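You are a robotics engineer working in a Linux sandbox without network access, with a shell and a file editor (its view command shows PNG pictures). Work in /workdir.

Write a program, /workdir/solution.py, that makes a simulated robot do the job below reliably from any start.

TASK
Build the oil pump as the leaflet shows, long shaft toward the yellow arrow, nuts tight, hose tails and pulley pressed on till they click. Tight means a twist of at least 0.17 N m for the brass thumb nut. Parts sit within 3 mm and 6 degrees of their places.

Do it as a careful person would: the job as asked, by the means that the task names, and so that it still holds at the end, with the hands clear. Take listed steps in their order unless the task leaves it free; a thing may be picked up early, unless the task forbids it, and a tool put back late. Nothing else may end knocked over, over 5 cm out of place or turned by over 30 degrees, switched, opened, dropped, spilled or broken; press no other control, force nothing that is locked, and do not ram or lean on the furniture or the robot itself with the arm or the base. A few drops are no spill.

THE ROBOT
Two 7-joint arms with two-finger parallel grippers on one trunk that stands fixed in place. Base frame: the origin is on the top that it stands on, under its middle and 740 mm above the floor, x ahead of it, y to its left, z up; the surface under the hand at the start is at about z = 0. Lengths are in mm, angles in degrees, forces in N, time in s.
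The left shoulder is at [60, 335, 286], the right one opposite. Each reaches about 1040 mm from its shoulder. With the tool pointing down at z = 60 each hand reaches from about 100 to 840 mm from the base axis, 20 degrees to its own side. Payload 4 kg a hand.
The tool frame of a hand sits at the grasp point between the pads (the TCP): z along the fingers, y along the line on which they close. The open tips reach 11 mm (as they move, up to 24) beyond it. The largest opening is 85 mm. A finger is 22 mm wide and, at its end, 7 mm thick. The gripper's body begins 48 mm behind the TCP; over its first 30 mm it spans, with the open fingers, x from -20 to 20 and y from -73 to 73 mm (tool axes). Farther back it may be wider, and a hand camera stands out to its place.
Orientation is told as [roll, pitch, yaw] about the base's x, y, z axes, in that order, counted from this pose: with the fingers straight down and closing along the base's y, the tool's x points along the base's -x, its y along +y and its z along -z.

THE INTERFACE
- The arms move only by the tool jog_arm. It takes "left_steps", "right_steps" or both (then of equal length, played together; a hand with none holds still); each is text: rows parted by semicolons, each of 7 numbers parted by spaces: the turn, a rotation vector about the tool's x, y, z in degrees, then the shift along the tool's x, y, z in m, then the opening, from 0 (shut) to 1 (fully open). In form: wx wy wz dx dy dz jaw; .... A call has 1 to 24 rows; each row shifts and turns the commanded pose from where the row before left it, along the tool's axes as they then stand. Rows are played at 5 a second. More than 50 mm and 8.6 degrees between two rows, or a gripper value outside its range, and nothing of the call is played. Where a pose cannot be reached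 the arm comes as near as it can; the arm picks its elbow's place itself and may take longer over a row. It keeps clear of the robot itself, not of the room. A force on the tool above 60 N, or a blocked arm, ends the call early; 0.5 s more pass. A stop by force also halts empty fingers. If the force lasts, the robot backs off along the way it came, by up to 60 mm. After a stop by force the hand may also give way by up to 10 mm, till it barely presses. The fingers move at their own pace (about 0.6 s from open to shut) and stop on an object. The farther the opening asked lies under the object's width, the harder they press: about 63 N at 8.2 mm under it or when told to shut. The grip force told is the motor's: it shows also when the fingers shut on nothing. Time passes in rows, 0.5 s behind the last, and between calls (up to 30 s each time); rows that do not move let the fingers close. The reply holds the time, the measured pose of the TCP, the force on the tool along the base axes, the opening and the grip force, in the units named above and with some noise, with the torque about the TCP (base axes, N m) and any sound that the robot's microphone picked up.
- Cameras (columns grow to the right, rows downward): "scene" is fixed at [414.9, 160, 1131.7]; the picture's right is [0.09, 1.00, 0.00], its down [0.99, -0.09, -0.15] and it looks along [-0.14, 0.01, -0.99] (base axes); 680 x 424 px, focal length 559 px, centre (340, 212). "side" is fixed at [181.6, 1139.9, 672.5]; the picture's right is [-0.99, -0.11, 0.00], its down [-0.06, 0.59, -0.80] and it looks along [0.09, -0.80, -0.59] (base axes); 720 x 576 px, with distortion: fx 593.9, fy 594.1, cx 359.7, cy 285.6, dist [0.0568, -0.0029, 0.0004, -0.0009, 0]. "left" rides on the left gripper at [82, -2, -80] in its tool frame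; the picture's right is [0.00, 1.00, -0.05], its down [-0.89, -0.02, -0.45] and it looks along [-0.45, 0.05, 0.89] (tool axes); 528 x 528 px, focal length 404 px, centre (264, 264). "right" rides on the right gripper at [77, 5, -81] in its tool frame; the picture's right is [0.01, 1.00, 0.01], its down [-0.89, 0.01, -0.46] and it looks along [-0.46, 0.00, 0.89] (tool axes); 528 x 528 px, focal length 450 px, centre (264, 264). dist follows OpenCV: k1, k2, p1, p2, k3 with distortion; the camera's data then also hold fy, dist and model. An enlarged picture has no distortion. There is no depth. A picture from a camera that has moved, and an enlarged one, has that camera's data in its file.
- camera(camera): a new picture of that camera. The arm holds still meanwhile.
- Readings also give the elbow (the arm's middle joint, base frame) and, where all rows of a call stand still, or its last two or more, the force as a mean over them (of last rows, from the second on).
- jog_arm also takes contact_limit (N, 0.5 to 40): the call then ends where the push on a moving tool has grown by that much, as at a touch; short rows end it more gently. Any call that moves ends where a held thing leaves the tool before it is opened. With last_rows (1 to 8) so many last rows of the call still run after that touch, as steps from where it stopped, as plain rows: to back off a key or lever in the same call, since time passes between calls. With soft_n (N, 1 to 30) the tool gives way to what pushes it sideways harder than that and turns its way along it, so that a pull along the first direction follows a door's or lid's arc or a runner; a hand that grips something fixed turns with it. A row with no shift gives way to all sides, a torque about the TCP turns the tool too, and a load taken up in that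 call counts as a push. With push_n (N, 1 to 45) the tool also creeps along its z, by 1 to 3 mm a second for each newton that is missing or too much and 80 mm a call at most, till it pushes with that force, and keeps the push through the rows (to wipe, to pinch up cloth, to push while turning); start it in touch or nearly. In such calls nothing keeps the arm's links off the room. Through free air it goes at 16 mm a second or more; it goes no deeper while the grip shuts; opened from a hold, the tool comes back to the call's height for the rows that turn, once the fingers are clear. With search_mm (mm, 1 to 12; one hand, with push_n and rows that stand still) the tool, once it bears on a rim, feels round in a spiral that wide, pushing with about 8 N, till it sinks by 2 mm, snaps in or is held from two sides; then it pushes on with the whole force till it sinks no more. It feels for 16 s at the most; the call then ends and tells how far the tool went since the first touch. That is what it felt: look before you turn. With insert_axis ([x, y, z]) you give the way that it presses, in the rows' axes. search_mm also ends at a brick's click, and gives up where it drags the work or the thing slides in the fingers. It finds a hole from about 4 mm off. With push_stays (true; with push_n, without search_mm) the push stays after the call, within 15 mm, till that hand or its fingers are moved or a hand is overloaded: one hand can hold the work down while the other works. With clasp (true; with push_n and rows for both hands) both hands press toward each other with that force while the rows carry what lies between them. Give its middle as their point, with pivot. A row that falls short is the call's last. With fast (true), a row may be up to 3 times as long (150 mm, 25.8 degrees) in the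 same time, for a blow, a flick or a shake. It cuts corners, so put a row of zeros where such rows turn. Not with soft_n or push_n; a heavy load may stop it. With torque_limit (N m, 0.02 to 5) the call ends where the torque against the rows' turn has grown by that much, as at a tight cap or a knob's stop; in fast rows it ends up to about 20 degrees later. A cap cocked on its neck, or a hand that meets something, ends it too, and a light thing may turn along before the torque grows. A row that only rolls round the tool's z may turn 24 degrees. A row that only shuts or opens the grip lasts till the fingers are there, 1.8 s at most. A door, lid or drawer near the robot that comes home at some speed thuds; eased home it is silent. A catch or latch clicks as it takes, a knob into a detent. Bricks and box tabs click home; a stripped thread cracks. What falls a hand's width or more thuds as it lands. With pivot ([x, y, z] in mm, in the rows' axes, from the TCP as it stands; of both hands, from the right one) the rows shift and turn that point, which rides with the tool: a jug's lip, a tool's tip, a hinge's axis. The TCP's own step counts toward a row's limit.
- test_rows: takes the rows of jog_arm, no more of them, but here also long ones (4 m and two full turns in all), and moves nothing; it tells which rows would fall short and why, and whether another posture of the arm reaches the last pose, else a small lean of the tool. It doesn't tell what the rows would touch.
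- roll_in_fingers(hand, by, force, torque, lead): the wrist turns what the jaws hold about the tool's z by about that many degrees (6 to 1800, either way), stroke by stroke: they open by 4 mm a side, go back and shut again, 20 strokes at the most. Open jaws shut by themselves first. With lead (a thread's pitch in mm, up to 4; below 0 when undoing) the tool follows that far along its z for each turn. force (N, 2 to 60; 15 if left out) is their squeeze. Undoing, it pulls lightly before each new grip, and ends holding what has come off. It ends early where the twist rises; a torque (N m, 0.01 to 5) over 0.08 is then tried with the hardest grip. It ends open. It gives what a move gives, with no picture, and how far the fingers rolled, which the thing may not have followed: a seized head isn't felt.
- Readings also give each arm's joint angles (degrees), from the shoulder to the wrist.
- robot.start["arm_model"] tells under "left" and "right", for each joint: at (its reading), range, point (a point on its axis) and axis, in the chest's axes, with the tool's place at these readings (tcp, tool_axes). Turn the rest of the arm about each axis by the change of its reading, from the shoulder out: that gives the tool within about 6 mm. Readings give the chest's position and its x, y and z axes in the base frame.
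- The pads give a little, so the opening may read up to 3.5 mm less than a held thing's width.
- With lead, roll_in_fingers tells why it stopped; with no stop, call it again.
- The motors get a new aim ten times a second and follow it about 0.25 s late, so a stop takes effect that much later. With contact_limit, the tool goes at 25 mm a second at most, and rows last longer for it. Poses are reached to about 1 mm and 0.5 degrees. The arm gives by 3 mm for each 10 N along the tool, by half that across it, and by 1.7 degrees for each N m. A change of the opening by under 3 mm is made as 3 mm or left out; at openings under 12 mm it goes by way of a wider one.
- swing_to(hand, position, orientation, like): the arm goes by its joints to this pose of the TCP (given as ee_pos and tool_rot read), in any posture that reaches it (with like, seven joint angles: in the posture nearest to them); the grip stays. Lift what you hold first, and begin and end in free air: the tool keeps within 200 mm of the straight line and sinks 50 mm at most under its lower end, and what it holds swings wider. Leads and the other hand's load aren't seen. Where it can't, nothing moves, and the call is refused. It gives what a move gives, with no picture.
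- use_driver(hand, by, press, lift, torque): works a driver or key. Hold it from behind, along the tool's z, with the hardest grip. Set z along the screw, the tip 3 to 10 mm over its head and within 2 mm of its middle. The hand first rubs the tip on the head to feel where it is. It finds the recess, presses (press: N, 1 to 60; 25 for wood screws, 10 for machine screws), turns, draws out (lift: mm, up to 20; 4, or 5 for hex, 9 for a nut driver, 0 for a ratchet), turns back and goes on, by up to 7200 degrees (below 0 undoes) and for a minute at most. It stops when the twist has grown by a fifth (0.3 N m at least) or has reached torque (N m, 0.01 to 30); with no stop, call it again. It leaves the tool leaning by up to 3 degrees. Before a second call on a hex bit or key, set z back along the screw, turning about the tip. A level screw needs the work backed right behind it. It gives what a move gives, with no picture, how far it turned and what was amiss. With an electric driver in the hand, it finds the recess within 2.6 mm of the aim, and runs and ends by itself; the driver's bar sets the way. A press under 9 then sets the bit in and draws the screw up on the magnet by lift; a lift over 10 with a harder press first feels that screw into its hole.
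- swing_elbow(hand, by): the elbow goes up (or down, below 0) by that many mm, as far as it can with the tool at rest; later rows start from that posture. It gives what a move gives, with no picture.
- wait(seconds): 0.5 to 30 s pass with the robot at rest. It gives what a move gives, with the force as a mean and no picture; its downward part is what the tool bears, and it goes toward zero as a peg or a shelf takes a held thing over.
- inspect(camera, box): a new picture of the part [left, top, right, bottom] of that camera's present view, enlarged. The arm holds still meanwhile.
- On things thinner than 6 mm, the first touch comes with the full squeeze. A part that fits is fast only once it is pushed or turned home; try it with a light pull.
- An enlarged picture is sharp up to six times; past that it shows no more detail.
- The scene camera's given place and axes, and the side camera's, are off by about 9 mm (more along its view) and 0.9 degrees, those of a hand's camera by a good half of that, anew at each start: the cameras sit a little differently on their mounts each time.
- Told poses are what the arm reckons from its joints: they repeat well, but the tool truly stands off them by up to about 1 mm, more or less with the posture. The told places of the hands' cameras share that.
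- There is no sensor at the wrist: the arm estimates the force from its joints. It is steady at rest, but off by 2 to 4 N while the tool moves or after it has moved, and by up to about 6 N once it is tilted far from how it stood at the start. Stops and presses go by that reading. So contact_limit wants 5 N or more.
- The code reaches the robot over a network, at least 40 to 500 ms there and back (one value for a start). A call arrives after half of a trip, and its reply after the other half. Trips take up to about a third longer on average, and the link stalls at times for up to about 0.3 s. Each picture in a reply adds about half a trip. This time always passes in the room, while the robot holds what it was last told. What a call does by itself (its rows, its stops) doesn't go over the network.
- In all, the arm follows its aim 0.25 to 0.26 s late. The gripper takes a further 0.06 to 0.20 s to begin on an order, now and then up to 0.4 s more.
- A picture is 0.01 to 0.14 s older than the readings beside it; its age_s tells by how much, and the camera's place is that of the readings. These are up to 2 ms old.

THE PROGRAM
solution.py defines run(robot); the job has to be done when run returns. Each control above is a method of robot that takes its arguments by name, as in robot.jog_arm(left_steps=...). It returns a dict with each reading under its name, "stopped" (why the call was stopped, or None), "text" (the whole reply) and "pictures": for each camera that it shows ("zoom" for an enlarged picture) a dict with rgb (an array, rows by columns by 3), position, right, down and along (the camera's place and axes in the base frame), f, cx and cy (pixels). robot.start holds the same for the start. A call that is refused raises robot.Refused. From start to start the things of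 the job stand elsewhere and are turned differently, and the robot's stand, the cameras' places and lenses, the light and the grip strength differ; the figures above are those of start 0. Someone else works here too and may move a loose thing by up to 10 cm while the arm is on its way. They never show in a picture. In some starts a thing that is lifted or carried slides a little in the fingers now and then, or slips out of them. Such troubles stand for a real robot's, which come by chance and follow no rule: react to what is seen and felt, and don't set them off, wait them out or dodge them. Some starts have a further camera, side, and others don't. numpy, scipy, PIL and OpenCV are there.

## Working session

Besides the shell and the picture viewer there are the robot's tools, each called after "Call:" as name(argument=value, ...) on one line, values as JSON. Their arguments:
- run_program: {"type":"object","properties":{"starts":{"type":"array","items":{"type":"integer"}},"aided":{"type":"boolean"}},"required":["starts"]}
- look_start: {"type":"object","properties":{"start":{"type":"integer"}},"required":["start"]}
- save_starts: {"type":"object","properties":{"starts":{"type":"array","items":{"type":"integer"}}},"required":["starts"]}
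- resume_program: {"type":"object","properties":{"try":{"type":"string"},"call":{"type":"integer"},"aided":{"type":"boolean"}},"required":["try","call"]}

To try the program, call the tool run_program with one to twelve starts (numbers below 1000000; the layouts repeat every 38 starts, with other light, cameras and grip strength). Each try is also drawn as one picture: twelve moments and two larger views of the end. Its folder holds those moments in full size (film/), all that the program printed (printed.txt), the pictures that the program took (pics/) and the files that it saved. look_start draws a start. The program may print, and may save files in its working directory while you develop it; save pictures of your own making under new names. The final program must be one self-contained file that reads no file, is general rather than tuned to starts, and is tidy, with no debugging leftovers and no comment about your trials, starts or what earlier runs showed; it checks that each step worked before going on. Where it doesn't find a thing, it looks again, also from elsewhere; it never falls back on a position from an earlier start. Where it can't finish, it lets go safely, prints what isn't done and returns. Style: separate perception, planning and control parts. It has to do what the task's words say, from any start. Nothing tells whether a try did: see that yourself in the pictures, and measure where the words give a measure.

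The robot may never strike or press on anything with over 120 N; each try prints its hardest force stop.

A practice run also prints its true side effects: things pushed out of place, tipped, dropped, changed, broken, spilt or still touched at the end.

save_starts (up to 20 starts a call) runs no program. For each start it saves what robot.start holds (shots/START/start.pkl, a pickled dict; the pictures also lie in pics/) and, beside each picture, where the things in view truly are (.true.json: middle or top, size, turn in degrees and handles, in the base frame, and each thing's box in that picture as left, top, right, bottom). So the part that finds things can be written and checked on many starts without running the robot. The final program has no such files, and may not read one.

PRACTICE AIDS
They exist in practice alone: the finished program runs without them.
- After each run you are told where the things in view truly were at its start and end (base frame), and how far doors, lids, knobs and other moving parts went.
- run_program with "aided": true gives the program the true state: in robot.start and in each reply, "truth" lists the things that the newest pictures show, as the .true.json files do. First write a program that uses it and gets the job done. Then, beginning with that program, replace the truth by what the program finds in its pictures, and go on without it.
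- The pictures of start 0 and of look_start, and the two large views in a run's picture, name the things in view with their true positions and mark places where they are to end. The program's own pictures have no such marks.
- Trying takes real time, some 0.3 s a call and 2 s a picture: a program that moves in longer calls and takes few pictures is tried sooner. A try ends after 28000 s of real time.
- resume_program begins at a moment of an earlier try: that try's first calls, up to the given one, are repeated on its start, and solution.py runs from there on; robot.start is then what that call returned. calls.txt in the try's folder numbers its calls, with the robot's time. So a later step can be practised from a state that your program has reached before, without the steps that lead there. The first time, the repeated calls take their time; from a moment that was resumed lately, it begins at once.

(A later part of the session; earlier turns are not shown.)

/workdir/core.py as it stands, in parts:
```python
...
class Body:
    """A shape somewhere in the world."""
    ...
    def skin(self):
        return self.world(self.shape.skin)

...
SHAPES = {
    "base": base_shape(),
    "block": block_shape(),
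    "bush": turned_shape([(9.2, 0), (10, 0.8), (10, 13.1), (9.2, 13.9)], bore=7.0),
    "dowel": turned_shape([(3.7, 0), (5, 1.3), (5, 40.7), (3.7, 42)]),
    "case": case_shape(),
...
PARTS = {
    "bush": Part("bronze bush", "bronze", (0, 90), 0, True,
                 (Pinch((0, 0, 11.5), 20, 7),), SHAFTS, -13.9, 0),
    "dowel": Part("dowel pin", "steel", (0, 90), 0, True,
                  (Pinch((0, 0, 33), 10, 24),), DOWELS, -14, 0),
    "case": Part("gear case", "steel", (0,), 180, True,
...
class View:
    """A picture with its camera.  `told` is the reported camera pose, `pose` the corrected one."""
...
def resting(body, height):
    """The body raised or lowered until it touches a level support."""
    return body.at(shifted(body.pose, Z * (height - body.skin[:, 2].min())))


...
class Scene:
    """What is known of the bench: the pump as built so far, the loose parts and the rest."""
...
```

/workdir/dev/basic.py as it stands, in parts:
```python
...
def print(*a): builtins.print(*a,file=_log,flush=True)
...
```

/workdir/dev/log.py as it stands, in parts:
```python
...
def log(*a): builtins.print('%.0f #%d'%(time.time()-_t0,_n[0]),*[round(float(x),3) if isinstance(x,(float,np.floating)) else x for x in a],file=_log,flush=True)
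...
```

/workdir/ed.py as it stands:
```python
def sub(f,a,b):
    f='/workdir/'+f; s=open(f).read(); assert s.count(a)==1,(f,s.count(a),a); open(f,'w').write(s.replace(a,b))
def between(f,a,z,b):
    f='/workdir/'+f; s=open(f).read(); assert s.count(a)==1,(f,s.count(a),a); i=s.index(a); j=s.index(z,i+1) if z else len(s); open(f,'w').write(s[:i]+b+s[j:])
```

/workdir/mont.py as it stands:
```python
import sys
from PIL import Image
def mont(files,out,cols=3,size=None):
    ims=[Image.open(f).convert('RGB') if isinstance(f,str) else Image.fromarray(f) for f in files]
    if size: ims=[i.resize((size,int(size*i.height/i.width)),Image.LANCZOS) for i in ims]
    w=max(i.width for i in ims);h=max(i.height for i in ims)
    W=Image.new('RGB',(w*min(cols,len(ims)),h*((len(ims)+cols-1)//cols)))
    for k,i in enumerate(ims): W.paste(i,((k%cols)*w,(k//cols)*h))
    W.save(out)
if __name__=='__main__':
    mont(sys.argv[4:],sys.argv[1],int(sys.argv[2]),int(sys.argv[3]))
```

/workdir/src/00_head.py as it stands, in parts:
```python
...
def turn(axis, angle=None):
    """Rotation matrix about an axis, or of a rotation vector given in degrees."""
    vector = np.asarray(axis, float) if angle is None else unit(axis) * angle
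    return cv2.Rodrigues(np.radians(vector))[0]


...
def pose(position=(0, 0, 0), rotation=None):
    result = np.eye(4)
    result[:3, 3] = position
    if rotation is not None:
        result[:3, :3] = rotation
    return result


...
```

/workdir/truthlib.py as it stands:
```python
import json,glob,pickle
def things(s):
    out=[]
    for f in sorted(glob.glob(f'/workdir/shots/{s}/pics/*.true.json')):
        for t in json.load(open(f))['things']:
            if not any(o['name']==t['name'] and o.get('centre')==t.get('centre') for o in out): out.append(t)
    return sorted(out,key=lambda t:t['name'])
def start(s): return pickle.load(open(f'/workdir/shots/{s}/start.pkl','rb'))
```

Call:
run_program(starts=[2,3,5,10,11,13,18,19,24,25,34,36], aided=true)

```text
start 2: the program ran to its end; ended at 165 s after 100 calls; force stops 0; side effects: none; picture: runs/011_start2/film.png
truly, at the start (base frame, mm): gear case middle [239.0, 207.0, 1.0], turned 151.0 degrees; pump cover middle [424.0, 362.0, 4.0], turned 93.0 degrees; long shaft gear middle [372.0, -153.0, 33.0], turned 144.0 degrees; short shaft gear middle [126.0, 78.0, 13.0], turned 66.0 degrees; bronze bush middle [416.0, 32.0, -2.0], turned 84.0 degrees; dowel pin middle [230.0, -322.0, 17.0], turned 89.0 degrees; bronze bush middle [110.0, 271.0, -2.0], turned -133.0 degrees; dowel pin middle [228.0, -365.0, 17.0], turned 67.0 degrees; hose tail middle [124.0, -6.0, -1.0], turned -149.0 degrees; hose tail middle [316.0, -471.0, -1.0], turned -98.0 degrees; brass thumb nut middle [185.0, 448.0, 1.0], turned 118.0 degrees; brass thumb nut middle [416.0, -196.0, 1.0], turned -126.0 degrees; brass thumb nut middle [227.0, -95.0, 9.0], turned 122.0 degrees; brass thumb nut middle [210.0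, 337.0, 1.0], turned 116.0 degrees; belt pulley middle [364.0, 204.0, -1.0], turned -104.0 degrees; oil pump leaflet middle [590.0, -14.0, 124.0], turned -81.0 degrees
truly, at the end (base frame, mm): gear case middle [239.0, 207.0, 1.0], turned 151.0 degrees; pump cover middle [424.0, 362.0, 4.0], turned 93.0 degrees; long shaft gear middle [372.0, -153.0, 33.0], turned 144.0 degrees; short shaft gear middle [126.0, 78.0, 13.0], turned 66.0 degrees; bronze bush middle [416.0, 32.0, -2.0], turned 84.0 degrees; dowel pin middle [230.0, -322.0, 17.0], turned 89.0 degrees; bronze bush middle [110.0, 271.0, -2.0], turned -133.0 degrees; dowel pin middle [228.0, -365.0, 17.0], turned 67.0 degrees; hose tail middle [124.0, -6.0, -1.0], turned -149.0 degrees; hose tail middle [316.0, -471.0, -1.0], turned -98.0 degrees; brass thumb nut middle [185.0, 448.0, 1.0], turned 118.0 degrees; brass thumb nut middle [416.0, -196.0, 1.0], turned -126.0 degrees; brass thumb nut middle [227.0, -95.0, 9.0], turned 122.0 degrees; brass thumb nut middle [210.0, 337.0, 1.0], turned 116.0 degrees; belt pulley middle [364.0, 204.0, -1.0], turned -104.0 degrees; oil pump leaflet middle [590.0, -14.0, 124.0], turned -81.0 degrees

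start 3: the program ran to its end; ended at 135 s after 94 calls; force stops 0; side effects: none; picture: runs/011_start3/film.png
truly, at the start (base frame, mm): gear case middle [364.0, 624.0, 2.0], turned -133.0 degrees; pump cover middle [419.0, 250.0, 5.0], turned -127.0 degrees; long shaft gear middle [174.0, 158.0, 34.0], turned -123.0 degrees; short shaft gear middle [228.0, -10.0, 12.0], turned 166.0 degrees; bronze bush middle [446.0, -161.0, -1.0], turned 131.0 degrees; dowel pin middle [218.0, -189.0, 19.0], turned -96.0 degrees; bronze bush middle [393.0, 70.0, -1.0], turned 80.0 degrees; dowel pin middle [214.0, -233.0, 19.0], turned -96.0 degrees; hose tail middle [370.0, -17.0, 0.0], turned -163.0 degrees; hose tail middle [156.0, -49.0, 0.0], turned 94.0 degrees; brass thumb nut middle [97.0, 434.0, 2.0], turned -35.0 degrees; brass thumb nut middle [76.0, 169.0, 2.0], turned 13.0 degrees; brass thumb nut middle [268.0, 412.0, 2.0], turned 61.0 degrees; brass thumb nut middle [467.0, 398.0, 2.0], turned 124.0 degrees; belt pulley middle [354.0, -205.0, 0.0], turned -3.0 degrees; oil pump leaflet middle [630.0, 109.0, 133.0], turned -88.0 degrees
truly, at the end (base frame, mm): gear case middle [364.0, 624.0, 2.0], turned -133.0 degrees; pump cover middle [419.0, 250.0, 5.0], turned -127.0 degrees; long shaft gear middle [174.0, 158.0, 34.0], turned -123.0 degrees; short shaft gear middle [228.0, -10.0, 12.0], turned 166.0 degrees; bronze bush middle [446.0, -161.0, -1.0], turned 131.0 degrees; dowel pin middle [218.0, -189.0, 19.0], turned -96.0 degrees; bronze bush middle [393.0, 70.0, -1.0], turned 80.0 degrees; dowel pin middle [214.0, -233.0, 19.0], turned -96.0 degrees; hose tail middle [370.0, -17.0, 0.0], turned -163.0 degrees; hose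 tail middle [156.0, -49.0, 0.0], turned 94.0 degrees; brass thumb nut middle [97.0, 434.0, 2.0], turned -35.0 degrees; brass thumb nut middle [76.0, 169.0, 2.0], turned 13.0 degrees; brass thumb nut middle [268.0, 412.0, 2.0], turned 61.0 degrees; brass thumb nut middle [467.0, 398.0, 2.0], turned 124.0 degrees; belt pulley middle [354.0, -205.0, 0.0], turned -3.0 degrees; oil pump leaflet middle [630.0, 109.0, 133.0], turned -88.0 degrees

start 5: the program ran to its end; ended at 135 s after 94 calls; force stops 0; side effects: none; picture: runs/011_start5/film.png
truly, at the start (base frame, mm): gear case middle [70.0, -174.0, 8.0], turned -11.0 degrees; pump cover middle [132.0, 164.0, 11.0], turned 32.0 degrees; long shaft gear middle [475.0, -156.0, 40.0], turned -31.0 degrees; short shaft gear middle [677.0, -286.0, 20.0], turned 143.0 degrees; bronze bush middle [182.0, -226.0, 5.0], turned 140.0 degrees; dowel pin middle [675.0, -456.0, 24.0], turned -154.0 degrees; bronze bush middle [498.0, -533.0, 5.0], turned -32.0 degrees; dowel pin middle [713.0, -479.0, 24.0], turned -61.0 degrees; hose tail middle [751.0, -284.0, 6.0], turned -166.0 degrees; hose tail middle [798.0, -356.0, 6.0], turned 84.0 degrees; brass thumb nut middle [141.0, 17.0, 8.0], turned -10.0 degrees; brass thumb nut middle [281.0, -307.0, 8.0], turned 128.0 degrees; brass thumb nut middle [300.0, -364.0, 8.0], turned -87.0 degrees; brass thumb nut middle [323.0, -94.0, 8.0], turned 141.0 degrees; belt pulley middle [637.0, -235.0, 6.0], turned -174.0 degrees; oil pump leaflet middle [629.0, -15.0, 139.0], turned -36.0 degrees
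truly, at the end (base frame, mm): gear case middle [70.0, -174.0, 8.0], turned -11.0 degrees; pump cover middle [132.0, 164.0, 11.0], turned 32.0 degrees; long shaft gear middle [475.0, -156.0, 40.0], turned -31.0 degrees; short shaft gear middle [677.0, -286.0, 20.0], turned 143.0 degrees; bronze bush middle [182.0, -226.0, 5.0], turned 140.0 degrees; dowel pin middle [675.0, -456.0, 24.0], turned -154.0 degrees; bronze bush middle [498.0, -533.0, 5.0], turned -32.0 degrees; dowel pin middle [713.0, -479.0, 24.0], turned -61.0 degrees; hose tail middle [751.0, -284.0, 6.0], turned -166.0 degrees; hose tail middle [798.0, -356.0, 6.0], turned 84.0 degrees; brass thumb nut middle [141.0, 17.0, 8.0], turned -10.0 degrees; brass thumb nut middle [281.0, -307.0, 8.0], turned 128.0 degrees; brass thumb nut middle [300.0, -364.0, 8.0], turned -87.0 degrees; brass thumb nut middle [323.0, -94.0, 8.0], turned 141.0 degrees; belt pulley middle [637.0, -235.0, 6.0], turned -174.0 degrees; oil pump leaflet middle [629.0, -15.0, 139.0], turned -36.0 degrees

start 10: the program ran to its end; ended at 138 s after 96 calls; force stops 0; side effects: none; picture: runs/011_start10/film.png
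truly, at the start (base frame, mm): gear case middle [207.0, 719.0, 1.0], turned 98.0 degrees; pump cover middle [260.0, 501.0, 3.0], turned -68.0 degrees; long shaft gear middle [87.0, 242.0, 33.0], turned 13.0 degrees; short shaft gear middle [86.0, 73.0, 13.0], turned -162.0 degrees; bronze bush middle [378.0, 269.0, -3.0], turned 120.0 degrees; dowel pin middle [237.0, -51.0, 17.0], turned -90.0 degrees; bronze bush middle [352.0, -112.0, -3.0], turned 100.0 degrees; dowel pin middle [237.0, -96.0, 17.0], turned -90.0 degrees; hose tail middle [92.0, -69.0, -1.0], turned -88.0 degrees; hose tail middle [373.0, 142.0, -1.0], turned -61.0 degrees; brass thumb nut middle [18.0, 465.0, 1.0], turned -143.0 degrees; brass thumb nut middle [434.0, 542.0, 1.0], turned -2.0 degrees; brass thumb nut middle [331.0, 648.0, 1.0], turned 134.0 degrees; brass thumb nut middle [368.0, 332.0, 1.0], turned 144.0 degrees; belt pulley middle [404.0, 32.0, -2.0], turned 145.0 degrees; parts block middle [261.0, -6.0, -1.0], turned -90.0 degrees
truly, at the end (base frame, mm): gear case middle [207.0, 719.0, 1.0], turned 98.0 degrees; pump cover middle [260.0, 501.0, 3.0], turned -68.0 degrees; long shaft gear middle [87.0, 242.0, 33.0], turned 13.0 degrees; short shaft gear middle [86.0, 73.0, 13.0], turned -162.0 degrees; bronze bush middle [378.0, 269.0, -3.0], turned 120.0 degrees; dowel pin middle [237.0, -51.0, 17.0], turned -90.0 degrees; bronze bush middle [352.0, -112.0, -3.0], turned 100.0 degrees; dowel pin middle [237.0, -96.0, 17.0], turned -90.0 degrees; hose tail middle [92.0, -69.0, -1.0], turned -88.0 degrees; hose tail middle [373.0, 142.0, -1.0], turned -61.0 degrees; brass thumb nut middle [18.0, 465.0, 1.0], turned -143.0 degrees; brass thumb nut middle [434.0,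 542.0, 1.0], turned -2.0 degrees; brass thumb nut middle [331.0, 648.0, 1.0], turned 134.0 degrees; brass thumb nut middle [368.0, 332.0, 1.0], turned 144.0 degrees; belt pulley middle [404.0, 32.0, -2.0], turned 145.0 degrees; jerrycan cap middle [606.0, -332.0, 180.0], turned -68.0 degrees

start 11: the program ran to its end; ended at 139 s after 96 calls; force stops 0; side effects: none; picture: runs/011_start11/film.png
truly, at the start (base frame, mm): gear case middle [415.0, 270.0, 1.0], turned 88.0 degrees; pump cover middle [106.0, 173.0, 4.0], turned -177.0 degrees; long shaft gear middle [442.0, -15.0, 33.0], turned 46.0 degrees; short shaft gear middle [194.0, 47.0, 14.0], turned -95.0 degrees; bronze bush middle [440.0, 180.0, -2.0], turned -138.0 degrees; dowel pin middle [261.0, -304.0, 17.0], turned -14.0 degrees; bronze bush middle [264.0, -48.0, 6.0], turned -101.0 degrees; dowel pin middle [255.0, -346.0, 17.0], turned -107.0 degrees; hose tail middle [401.0, -205.0, 0.0], turned 55.0 degrees; hose tail middle [366.0, -114.0, 7.0], turned 175.0 degrees; brass thumb nut middle [263.0, 218.0, 2.0], turned 121.0 degrees; brass thumb nut middle [197.0, -59.0, 2.0], turned -135.0 degrees; brass thumb nut middle [378.0, -341.0, 2.0], turned 154.0 degrees; brass thumb nut middle [378.0, 148.0, 2.0], turned -69.0 degrees; belt pulley middle [137.0, -203.0, -1.0], turned 47.0 degrees; oil pump leaflet middle [636.0, 64.0, 122.0], turned -92.0 degrees
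truly, at the end (base frame, mm): gear case middle [415.0, 270.0, 1.0], turned 88.0 degrees; pump cover middle [106.0, 173.0, 4.0], turned -177.0 degrees; long shaft gear middle [442.0, -15.0, 33.0], turned 46.0 degrees; short shaft gear middle [194.0, 47.0, 14.0], turned -95.0 degrees; bronze bush middle [440.0, 180.0, -2.0], turned -138.0 degrees; dowel pin middle [261.0, -304.0, 17.0], turned -14.0 degrees; bronze bush middle [264.0, -48.0, 6.0], turned -101.0 degrees; dowel pin middle [255.0, -346.0, 17.0], turned -107.0 degrees; hose tail middle [401.0, -205.0, 0.0], turned 55.0 degrees; hose tail middle [366.0, -114.0, 7.0], turned 175.0 degrees; brass thumb nut middle [263.0, 218.0, 2.0], turned 121.0 degrees; brass thumb nut middle [197.0, -59.0, 2.0], turned -135.0 degrees; brass thumb nut middle [378.0, -341.0, 2.0], turned 154.0 degrees; brass thumb nut middle [378.0, 148.0, 2.0], turned -69.0 degrees; belt pulley middle [137.0, -203.0, -1.0], turned 47.0 degrees; parts block middle [289.0, -265.0, 0.0], turned -98.0 degrees

start 13: the program ran to its end; ended at 218 s after 107 calls; force stops 0; side effects: none; picture: runs/011_start13/film.png
truly, at the start (base frame, mm): gear case middle [150.0, -78.0, 9.0], turned -101.0 degrees; pump cover middle [444.0, 14.0, 12.0], turned -95.0 degrees; long shaft gear middle [530.0, -479.0, 42.0], turned 12.0 degrees; short shaft gear middle [165.0, -708.0, 22.0], turned -90.0 degrees; bronze bush middle [491.0, -384.0, 6.0], turned 59.0 degrees; dowel pin middle [371.0, -598.0, 26.0], turned -136.0 degrees; bronze bush middle [89.0, 48.0, 6.0], turned -9.0 degrees; dowel pin middle [384.0, -641.0, 26.0], turned -132.0 degrees; hose tail middle [255.0, -637.0, 7.0], turned 19.0 degrees; hose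 tail middle [129.0, -580.0, 7.0], turned -133.0 degrees; brass thumb nut middle [422.0, -160.0, 10.0], turned -82.0 degrees; brass thumb nut middle [354.0, -23.0, 10.0], turned 176.0 degrees; brass thumb nut middle [323.0, -76.0, 10.0], turned -16.0 degrees; brass thumb nut middle [303.0, 239.0, 10.0], turned 74.0 degrees; belt pulley middle [154.0, -265.0, 7.0], turned 39.0 degrees; oil pump leaflet middle [612.0, -174.0, 123.0], turned -88.0 degrees
truly, at the end (base frame, mm): gear case middle [150.0, -78.0, 9.0], turned -101.0 degrees; pump cover middle [444.0, 14.0, 12.0], turned -95.0 degrees; long shaft gear middle [530.0, -479.0, 42.0], turned 12.0 degrees; short shaft gear middle [165.0, -708.0, 22.0], turned -90.0 degrees; bronze bush middle [491.0, -384.0, 6.0], turned 59.0 degrees; dowel pin middle [371.0, -598.0, 26.0], turned -136.0 degrees; bronze bush middle [89.0, 48.0, 6.0], turned -9.0 degrees; dowel pin middle [384.0, -641.0, 26.0], turned -132.0 degrees; hose tail middle [255.0, -637.0, 7.0], turned 19.0 degrees; hose tail middle [129.0, -580.0, 7.0], turned -133.0 degrees; brass thumb nut middle [422.0, -160.0, 10.0], turned -82.0 degrees; brass thumb nut middle [354.0, -23.0, 10.0], turned 176.0 degrees; brass thumb nut middle [323.0, -76.0, 10.0], turned -16.0 degrees; brass thumb nut middle [303.0, 239.0, 10.0], turned 74.0 degrees; belt pulley middle [154.0, -265.0, 7.0], turned 39.0 degrees; oil pump leaflet middle [612.0, -174.0, 123.0], turned -88.0 degrees

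start 18: the program ran to its end; ended at 133 s after 97 calls; force stops 0; side effects: none; picture: runs/011_start18/film.png
truly, at the start (base frame, mm): gear case middle [353.0, -232.0, 1.0], turned 44.0 degrees; pump cover middle [162.0, 138.0, 4.0], turned 141.0 degrees; long shaft gear middle [662.0, -180.0, 33.0], turned 83.0 degrees; short shaft gear middle [565.0, -11.0, 14.0], turned 124.0 degrees; bronze bush middle [487.0, 87.0, -2.0], turned 155.0 degrees; dowel pin middle [767.0, -121.0, 17.0], turned -6.0 degrees; bronze bush middle [768.0, -283.0, -2.0], turned -9.0 degrees; dowel pin middle [809.0, -126.0, 17.0], turned -6.0 degrees; hose tail middle [699.0, 70.0, 0.0], turned 72.0 degrees; hose tail middle [455.0, -219.0, 0.0], turned 73.0 degrees; brass thumb nut middle [268.0, -78.0, 2.0], turned 109.0 degrees; brass thumb nut middle [269.0, 72.0, 2.0], turned -67.0 degrees; brass thumb nut middle [50.0, -115.0, 2.0], turned 158.0 degrees; brass thumb nut middle [221.0, -224.0, 2.0], turned 127.0 degrees; belt pulley middle [865.0, -310.0, -1.0], turned -46.0 degrees; oil pump leaflet middle [526.0, 231.0, 119.0], turned -9.0 degrees
truly, at the end (base frame, mm): gear case middle [353.0, -232.0, 1.0], turned 44.0 degrees; pump cover middle [162.0, 138.0, 4.0], turned 141.0 degrees; long shaft gear middle [662.0, -180.0, 33.0], turned 83.0 degrees; short shaft gear middle [565.0, -11.0, 14.0], turned 124.0 degrees; bronze bush middle [487.0, 87.0, -2.0], turned 155.0 degrees; dowel pin middle [767.0, -121.0, 17.0], turned -6.0 degrees; bronze bush middle [768.0, -283.0, -2.0], turned -9.0 degrees; dowel pin middle [809.0, -126.0, 17.0], turned -6.0 degrees; hose tail middle [699.0, 70.0, 0.0], turned 72.0 degrees; hose tail middle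 [455.0, -219.0, 0.0], turned 73.0 degrees; brass thumb nut middle [268.0, -78.0, 2.0], turned 109.0 degrees; brass thumb nut middle [269.0, 72.0, 2.0], turned -67.0 degrees; brass thumb nut middle [50.0, -115.0, 2.0], turned 158.0 degrees; brass thumb nut middle [221.0, -224.0, 2.0], turned 127.0 degrees; belt pulley middle [865.0, -310.0, -1.0], turned -46.0 degrees

start 19: the program ran to its end; ended at 174 s after 98 calls; force stops 0; side effects: none; picture: runs/011_start19/film.png
truly, at the start (base frame, mm): gear case middle [227.0, 182.0, 2.0], turned 18.0 degrees; pump cover middle [441.0, -3.0, 5.0], turned 1.0 degrees; long shaft gear middle [306.0, -147.0, 41.0], turned 78.0 degrees; short shaft gear middle [197.0, -211.0, 14.0], turned 2.0 degrees; bronze bush middle [322.0, -295.0, 7.0], turned -46.0 degrees; dowel pin middle [268.0, -519.0, 18.0], turned -7.0 degrees; bronze bush middle [372.0, 128.0, -1.0], turned 101.0 degrees; dowel pin middle [259.0, -560.0, 18.0], turned 152.0 degrees; hose tail middle [290.0, 44.0, 1.0], turned -78.0 degrees; hose tail middle [179.0, -271.0, 1.0], turned 132.0 degrees; brass thumb nut middle [260.0, -291.0, 3.0], turned 44.0 degrees; brass thumb nut middle [469.0, -304.0, 3.0], turned -21.0 degrees; brass thumb nut middle [394.0, 196.0, 3.0], turned 105.0 degrees; brass thumb nut middle [398.0, -150.0, 3.0], turned -81.0 degrees; belt pulley middle [457.0, -426.0, 0.0], turned -109.0 degrees; oil pump leaflet middle [621.0, -282.0, 116.0], turned -88.0 degrees
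truly, at the end (base frame, mm): gear case middle [227.0, 182.0, 2.0], turned 18.0 degrees; pump cover middle [441.0, -3.0, 5.0], turned 1.0 degrees; long shaft gear middle [306.0, -147.0, 41.0], turned 78.0 degrees; short shaft gear middle [197.0, -211.0, 14.0], turned 2.0 degrees; bronze bush middle [322.0, -295.0, 7.0], turned -46.0 degrees; dowel pin middle [268.0, -519.0, 18.0], turned -7.0 degrees; bronze bush middle [372.0, 128.0, -1.0], turned 101.0 degrees; dowel pin middle [259.0, -560.0, 18.0], turned 152.0 degrees; hose tail middle [290.0, 44.0, 1.0], turned -78.0 degrees; hose tail middle [179.0, -271.0, 1.0], turned 132.0 degrees; brass thumb nut middle [260.0, -291.0, 3.0], turned 44.0 degrees; brass thumb nut middle [469.0, -304.0, 3.0], turned -21.0 degrees; brass thumb nut middle [394.0, 196.0, 3.0], turned 105.0 degrees; brass thumb nut middle [398.0, -150.0, 3.0], turned -81.0 degrees; belt pulley middle [457.0, -426.0, 0.0], turned -109.0 degrees

start 24: the program ran to its end; ended at 143 s after 98 calls; force stops 0; side effects: none; picture: runs/011_start24/film.png
truly, at the start (base frame, mm): gear case middle [189.0, 351.0, 2.0], turned 3.0 degrees; pump cover middle [328.0, 322.0, 5.0], turned 78.0 degrees; long shaft gear middle [146.0, 161.0, 8.0], turned 123.0 degrees; short shaft gear middle [89.0, 13.0, 15.0], turned -77.0 degrees; bronze bush middle [249.0, -68.0, -1.0], turned -82.0 degrees; dowel pin middle [213.0, -256.0, 18.0], turned -89.0 degrees; bronze bush middle [373.0, -73.0, -1.0], turned -88.0 degrees; dowel pin middle [214.0, -299.0, 18.0], turned -89.0 degrees; hose tail middle [395.0, -32.0, 0.0], turned 163.0 degrees; hose tail middle [408.0, -318.0, 0.0], turned 42.0 degrees; brass thumb nut middle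 [447.0, 327.0, 3.0], turned -151.0 degrees; brass thumb nut middle [581.0, 355.0, 3.0], turned 73.0 degrees; brass thumb nut middle [106.0, 136.0, 3.0], turned 11.0 degrees; brass thumb nut middle [242.0, 434.0, 3.0], turned -111.0 degrees; belt pulley middle [409.0, 34.0, 0.0], turned -21.0 degrees; oil pump leaflet middle [598.0, 49.0, 125.0], turned -85.0 degrees
truly, at the end (base frame, mm): gear case middle [189.0, 351.0, 2.0], turned 3.0 degrees; pump cover middle [328.0, 322.0, 5.0], turned 78.0 degrees; long shaft gear middle [146.0, 161.0, 8.0], turned 123.0 degrees; short shaft gear middle [89.0, 13.0, 15.0], turned -77.0 degrees; bronze bush middle [249.0, -68.0, -1.0], turned -82.0 degrees; dowel pin middle [213.0, -256.0, 18.0], turned -89.0 degrees; bronze bush middle [373.0, -73.0, -1.0], turned -88.0 degrees; dowel pin middle [214.0, -299.0, 18.0], turned -89.0 degrees; hose tail middle [395.0, -32.0, 0.0], turned 163.0 degrees; hose tail middle [408.0, -318.0, 0.0], turned 42.0 degrees; brass thumb nut middle [447.0, 327.0, 3.0], turned -151.0 degrees; brass thumb nut middle [581.0, 355.0, 3.0], turned 73.0 degrees; brass thumb nut middle [106.0, 136.0, 3.0], turned 11.0 degrees; brass thumb nut middle [242.0, 434.0, 3.0], turned -111.0 degrees; belt pulley middle [409.0, 34.0, 0.0], turned -21.0 degrees

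start 25: the program ran to its end; ended at 150 s after 96 calls; force stops 0; side effects: none; picture: runs/011_start25/film.png
truly, at the start (base frame, mm): gear case middle [66.0, 149.0, 7.0], turned -20.0 degrees; pump cover middle [347.0, 273.0, 10.0], turned -100.0 degrees; long shaft gear middle [406.0, -59.0, 39.0], turned -157.0 degrees; short shaft gear middle [344.0, 67.0, 19.0], turned 155.0 degrees; bronze bush middle [159.0, 134.0, 4.0], turned 124.0 degrees; dowel pin middle [238.0, -253.0, 23.0], turned -46.0 degrees; bronze bush middle [262.0, 510.0, 4.0], turned -113.0 degrees; dowel pin middle [236.0, -297.0, 23.0], turned -114.0 degrees; hose tail middle [79.0, -51.0, 5.0], turned -86.0 degrees; hose tail middle [331.0, -10.0, 13.0], turned 159.0 degrees; brass thumb nut middle [244.0, 338.0, 7.0], turned 31.0 degrees; brass thumb nut middle [382.0, 177.0, 7.0], turned 23.0 degrees; brass thumb nut middle [235.0, 405.0, 7.0], turned -122.0 degrees; brass thumb nut middle [407.0, -265.0, 7.0], turned -125.0 degrees; belt pulley middle [187.0, -397.0, 5.0], turned -108.0 degrees; oil pump leaflet middle [602.0, -22.0, 126.0], turned -69.0 degrees
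truly, at the end (base frame, mm): gear case middle [66.0, 149.0, 7.0], turned -20.0 degrees; pump cover middle [347.0, 273.0, 10.0], turned -100.0 degrees; long shaft gear middle [406.0, -59.0, 39.0], turned -157.0 degrees; short shaft gear middle [344.0, 67.0, 19.0], turned 155.0 degrees; bronze bush middle [159.0, 134.0, 4.0], turned 124.0 degrees; dowel pin middle [238.0, -253.0, 23.0], turned -46.0 degrees; bronze bush middle [262.0, 510.0, 4.0], turned -113.0 degrees; dowel pin middle [236.0, -297.0, 23.0], turned -114.0 degrees; hose tail middle [79.0, -51.0, 5.0], turned -86.0 degrees; hose tail middle [331.0, -10.0, 13.0], turned 159.0 degrees; brass thumb nut middle [244.0, 338.0, 7.0], turned 31.0 degrees; brass thumb nut middle [382.0, 177.0, 7.0], turned 23.0 degrees; brass thumb nut middle [235.0, 405.0, 7.0], turned -122.0 degrees; brass thumb nut middle [407.0, -265.0, 7.0], turned -125.0 degrees; belt pulley middle [187.0, -397.0, 5.0], turned -108.0 degrees

start 34: the program ran to its end; ended at 167 s after 101 calls; force stops 0; side effects: none; picture: runs/011_start34/film.png
truly, at the start (base frame, mm): gear case middle [458.0, -162.0, 1.0], turned -116.0 degrees; pump cover middle [282.0, -233.0, 4.0], turned 22.0 degrees; long shaft gear middle [427.0, 112.0, 34.0], turned 165.0 degrees; short shaft gear middle [928.0, -184.0, 14.0], turned 72.0 degrees; bronze bush middle [830.0, 115.0, -2.0], turned 145.0 degrees; dowel pin middle [817.0, -30.0, 18.0], turned 4.0 degrees; bronze bush middle [697.0, 150.0, -2.0], turned -3.0 degrees; dowel pin middle [862.0, -27.0, 18.0], turned 4.0 degrees; hose tail middle [524.0, 134.0, 0.0], turned 1.0 degrees; hose tail middle [658.0, -178.0, 0.0], turned 84.0 degrees; brass thumb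 nut middle [484.0, 53.0, 2.0], turned -74.0 degrees; brass thumb nut middle [285.0, 191.0, 2.0], turned 38.0 degrees; brass thumb nut middle [281.0, 137.0, 2.0], turned 113.0 degrees; brass thumb nut middle [129.0, -131.0, 2.0], turned -48.0 degrees; belt pulley middle [628.0, 149.0, -1.0], turned -120.0 degrees; oil pump leaflet middle [536.0, 313.0, 126.0], turned 2.0 degrees
truly, at the end (base frame, mm): gear case middle [458.0, -162.0, 1.0], turned -116.0 degrees; pump cover middle [282.0, -233.0, 4.0], turned 22.0 degrees; long shaft gear middle [427.0, 112.0, 34.0], turned 165.0 degrees; short shaft gear middle [928.0, -184.0, 14.0], turned 72.0 degrees; bronze bush middle [830.0, 115.0, -2.0], turned 145.0 degrees; dowel pin middle [817.0, -30.0, 18.0], turned 4.0 degrees; bronze bush middle [697.0, 150.0, -2.0], turned -3.0 degrees; dowel pin middle [862.0, -27.0, 18.0], turned 4.0 degrees; hose tail middle [524.0, 134.0, 0.0], turned 1.0 degrees; hose tail middle [658.0, -178.0, 0.0], turned 84.0 degrees; brass thumb nut middle [484.0, 53.0, 2.0], turned -74.0 degrees; brass thumb nut middle [285.0, 191.0, 2.0], turned 38.0 degrees; brass thumb nut middle [281.0, 137.0, 2.0], turned 113.0 degrees; brass thumb nut middle [129.0, -131.0, 2.0], turned -48.0 degrees; belt pulley middle [628.0, 149.0, -1.0], turned -120.0 degrees

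start 36: the program ran to its end; ended at 140 s after 94 calls; force stops 0; side effects: none; picture: runs/011_start36/film.png
truly, at the start (base frame, mm): gear case middle [95.0, 178.0, 7.0], turned -56.0 degrees; pump cover middle [447.0, 249.0, 10.0], turned -57.0 degrees; long shaft gear middle [289.0, 97.0, 46.0], turned -20.0 degrees; short shaft gear middle [374.0, -402.0, 19.0], turned -95.0 degrees; bronze bush middle [364.0, -218.0, 4.0], turned -109.0 degrees; dowel pin middle [240.0, -278.0, 23.0], turned -19.0 degrees; bronze bush middle [338.0, -158.0, 4.0], turned -167.0 degrees; dowel pin middle [238.0, -321.0, 23.0], turned -132.0 degrees; hose tail middle [443.0, -49.0, 5.0], turned 26.0 degrees; hose tail middle [140.0, -337.0, 5.0], turned 37.0 degrees; brass thumb nut middle [183.0, -263.0, 7.0], turned 21.0 degrees; brass thumb nut middle [358.0, 473.0, 7.0], turned -66.0 degrees; brass thumb nut middle [446.0, 116.0, 7.0], turned -10.0 degrees; brass thumb nut middle [223.0, 147.0, 7.0], turned -50.0 degrees; belt pulley middle [376.0, 128.0, 5.0], turned -31.0 degrees; jerrycan cap middle [568.0, -619.0, 187.0], turned -33.0 degrees
truly, at the end (base frame, mm): gear case middle [95.0, 178.0, 7.0], turned -56.0 degrees; pump cover middle [447.0, 249.0, 10.0], turned -57.0 degrees; long shaft gear middle [289.0, 97.0, 46.0], turned -20.0 degrees; short shaft gear middle [374.0, -402.0, 19.0], turned -95.0 degrees; bronze bush middle [364.0, -218.0, 4.0], turned -109.0 degrees; dowel pin middle [240.0, -278.0, 23.0], turned -19.0 degrees; bronze bush middle [338.0, -158.0, 4.0], turned -167.0 degrees; dowel pin middle [238.0, -321.0, 23.0], turned -132.0 degrees; hose tail middle [443.0, -49.0, 5.0], turned 26.0 degrees; hose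 tail middle [140.0, -337.0, 5.0], turned 37.0 degrees; brass thumb nut middle [183.0, -263.0, 7.0], turned 21.0 degrees; brass thumb nut middle [358.0, 473.0, 7.0], turned -66.0 degrees; brass thumb nut middle [446.0, 116.0, 7.0], turned -10.0 degrees; brass thumb nut middle [223.0, 147.0, 7.0], turned -50.0 degrees; belt pulley middle [376.0, 128.0, 5.0], turned -31.0 degrees; jerrycan cap middle [568.0, -619.0, 187.0], turned -33.0 degrees
```

```bash
cd /workdir; python3 - <<'EOF'
import re,glob,numpy as np
from truthlib import *
H={'gear case':10,'pump cover':13,'long shaft gear':43,'short shaft gear':23,'bronze bush':7,'brass thumb nut':10.5,'belt pulley':8}
for s in [2,3,5,10,11,13,18,19,24,25,34,36]:
    T=things(s); L=open(f'runs/011_start{s}/log.txt').read()
    sc=[t['size'][0]/122 for t in T if t['name']=='gear case'][0]
    z=np.array([t['centre'][2]-H[t['name']]*sc for t in T if t['name'] in H and t['tilt']==0]); z=z[z<z.min()+2]
    o=[]
    for l in L.split('\n'):
        m=re.match(r'\d+ #\d+ (sight|cal) (\w+) \[.*?\] (\S+) (\S+) (\S+) (\S+)',l)
        if m: o.append('%s%s %s %5.1f'%(m[1][0],m[2][0],m[4],float(m[6])))
    print(s,'true %.3f %.1f'%(sc,(z.max()+z.min())/2),o,'REF',L.count('REFUSED'),'reach',L.count('out of reach'),'TB',L.count('Traceback'),L.count('FAILED'))
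EOF
grep -h -A2 contact_limit runs/011_start3/log.txt runs/011_start5/log.txt| cut -c1-200; grep -h "out of reach\|REFUSED" runs/011*/log.txt | cut -c1-330
```

```text
2 true 0.959 -8.7 ['sl 0.956  -7.5', 'cl 0.959  -8.3', 'sr 0.963  -9.1', 'cr 0.961  -8.3'] REF 0 reach 0 TB 0 0
3 true 0.984 -8.1 ['sr 0.979  -7.3', 'cr 0.982  -8.0', 'sl 0.975  -6.5', 'cl 0.98  -7.9'] REF 0 reach 0 TB 0 0
5 true 0.984 -2.2 ['sl 0.976  -0.7', 'cl 0.981  -1.9', 'sr 0.977  -0.8', 'cr 0.98  -1.8'] REF 0 reach 0 TB 0 0
10 true 0.992 -9.4 ['sr 0.991  -9.6', 'cr 0.991  -9.5', 'sl 0.984  -8.6', 'cl 0.986  -9.3'] REF 0 reach 0 TB 0 0
11 true 0.943 -8.1 ['sr 0.937  -6.7', 'cr 0.94  -7.7', 'sl 0.942  -8.1', 'cl 0.943  -8.4'] REF 0 reach 0 TB 0 0
13 true 0.984 -0.6 ['sr 0.983  -0.1', 'cr 0.986  -0.8', 'sl 0.982  -0.2', 'cl 0.983  -0.8'] REF 1 reach 1 TB 0 0
18 true 0.943 -8.1 ['sl 0.946  -9.9', 'cl 0.944  -8.2', 'sr 0.937  -6.8', 'cr 0.94  -7.7'] REF 0 reach 0 TB 0 0
19 true 0.934 -7.2 ['sr 0.936  -6.8', 'cr 0.936  -6.8', 'sl 0.936  -7.6', 'cl 0.936  -7.5'] REF 0 reach 0 TB 0 0
24 true 0.959 -7.4 ['sr 0.947  -4.9', 'cr 0.955  -7.1', 'sl 0.955  -7.2', 'cl 0.955  -7.4'] REF 0 reach 0 TB 0 0
25 true 0.959 -2.7 ['sr 0.962  -2.7', 'cr 0.963  -3.0', 'sl 0.955  -1.4', 'cl 0.959  -2.6'] REF 0 reach 0 TB 0 0
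34 true 1.000 -8.8 ['sl 0.994  -7.7', 'cl 0.998  -8.8', 'sr 0.994  -7.7', 'cr 0.997  -8.5'] REF 0 reach 0 TB 0 0
36 true 0.959 -2.8 ['sl 0.955  -2.8', 'cl 0.955  -2.8', 'sr 0.965  -4.8', 'cr 0.96  -3.4'] REF 0 reach 0 TB 0 0
30 #16    jog_ r 11 {'contact_limit': 6} t 29.9 [325.0, 104.3, 49.6] [0.0, -0.1, -118.6] F [-0.6, 0.1, 1.7] M [-0.03, -0.01, -0.05] o 7.1 0.1 q3 -20.7 stopped in row 10 (right hand): the force on the 
31 #17    jog_ r 4 {'push_n': 8, 'push_stays': True} t 31.3 [325.1, 104.4, 49.5] [0.0, 0.0, -118.6] F [-1.8, -2.1, 8.9] M [-0.06, 0.02, -0.05] o 7.1 0.1 q3 -20.7  
35 #18    jog_ r 4  t 33.4 [323.6, 104.9, 107.4] [0.0, 0.0, -119.1] F [-0.8, 0.9, -1.7] M [-0.21, -0.27, -0.28] o 7.1 0.1 q3 -22.5  
--
69 #37    jog_ l 11 {'contact_limit': 6} t 70.3 [324.6, 104.5, 49.6] [0.1, -0.2, 137.1] F [-0.3, -0.8, 2.7] M [0.32, 0.14, 0.25] o 7.5 0.0 q3 10.3 stopped in row 8 (left hand): the force on the tool c
71 #38    jog_ l 4 {'push_n': 8, 'push_stays': True} t 71.7 [324.6, 104.5, 49.6] [0.1, -0.1, 137.1] F [-1.3, -0.1, 7.6] M [0.35, 0.11, 0.27] o 7.5 0.0 q3 10.3  
73 #39    jog_ l 4  t 73.7 [323.2, 104.6, 108.4] [0.1, 0.1, 137.1] F [0.7, -0.3, 0.5] M [0.16, -0.04, 0.03] o 7.5 0.0 q3 13.3  
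--
32 #16    jog_ l 11 {'contact_limit': 6} t 30.9 [447.9, -224.0, 55.6] [-0.1, 0.0, 123.4] F [-0.7, -1.1, 0.3] M [0.31, -0.26, -0.22] o 8.4 0.1 q3 -18.4 stopped in row 11 (left hand): the force on the t
34 #17    jog_ l 4 {'push_n': 8, 'push_stays': True} t 32.4 [447.9, -224.0, 55.6] [-0.1, 0.1, 123.4] F [-2.6, 2.5, 8.1] M [0.33, -0.15, -0.22] o 8.4 0.1 q3 -18.5  
36 #18    jog_ l 4  t 34.5 [447.8, -223.0, 110.7] [0.3, 0.2, 122.9] F [-2.2, 0.8, -0.9] M [-0.24, -0.51, -0.08] o 8.4 0.0 q3 -19.0  
--
70 #36    jog_ r 10 {'contact_limit': 6} t 71.6 [447.8, -222.7, 55.7] [0.0, -0.1, -166.9] F [2.9, -1.2, 1.3] M [0.11, 0.4, 0.13] o 7.2 0.0 q3 13.4 stopped in row 8 (right hand): the force on the tool 
72 #37    jog_ r 4 {'push_n': 8, 'push_stays': True} t 73.1 [447.5, -222.7, 55.7] [0.0, 0.0, -166.9] F [0.5, -1.9, 9.9] M [0.09, 0.46, 0.15] o 7.2 0.2 q3 13.3  
74 #38    jog_ r 4  t 75.2 [446.5, -223.6, 113.3] [0.0, 0.0, -166.4] F [2.9, -1.4, 0.8] M [0.12, 0.4, -0.04] o 7.2 0.0 q3 15.6  
164 #75 REFUSED swing_to it found no way there; nothing moved
166 #76    jog_ r 11  t 170.8 [-25.1, 31.2, 407.2] [6.2, -1.8, -91.2] F [-2.4, 0.2, 1.4] M [0.0, -0.25, 0.14] o 84.9 0.0 q3 -14.6  right hand out of reach, approached as far as the arm can: row 4 (row 4: the arm would meet the robot's body; short by 32.0 mm and 4.0 degrees)
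```

```bash
cd /workdir && cat >> dev/tools.py <<'EOF'
from truthlib import *
def unpack(d):
    v=View.__new__(View); v.rgb=cv2.imdecode(d['rgb'],1); v.f=d['f']; v.centre=d['centre']; v.told=d['told']; v.pose=d['pose']; v.radial=0.; v._smooth={}
    v.usable=np.unpackbits(d['usable'])[:v.rgb.shape[0]*v.rgb.shape[1]].reshape(v.rgb.shape[:2]).astype(bool); return v
def truth_bodies(T,scene):
    out=[]
    for t in T:
        kind=[k for k,p in PARTS.items() if p.name==t['name']]+(['block'] if t['name']=='parts block' else [])
        if not kind: continue
        k=kind[0]; R=turn(Z*(t['yaw']+(180 if k=='cover' else 0)))@turn(Y*t['tilt'])
        b=Body(k,pose(t['centre'],R)@pose(-SHAPES[k].middle*scene.pump.scale),scene.pump.scale)
        low=b.skin[:,2].min()-scene.bench
        out.append(resting(b,scene.bench+(0 if low<3 else 5 if k=='dowel' else 6*b.scale)))
    return out
SH=[np.array([60,335,286.]),np.array([60,-335,286.])]
def load(s,run='011'):
    D=pickle.load(open(f'/workdir/runs/{run}_start{s}/data.pkl','rb'))
    scene=Scene(Body('base',*D['pump']),SH); scene.relief.height=D['height']
    return scene,[unpack(d) for d in D['views']],truth_bodies(things(s%38),scene),D
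S11=[2,3,5,10,11,13,18,19,24,25,34,36]
EOF
cat > dev/d1.py <<'EOF'
from tools import *
ims=[]
for s,k in ((2,0),(3,0),(11,0),(19,0),(24,0),(34,1)):
    scene,V,T,D=load(s); ims.append(V[k].rgb)
mont(ims,'/workdir/v/a.png',3,660)
EOF
cd dev && python3 d1.py
```

```text
(no output)
```

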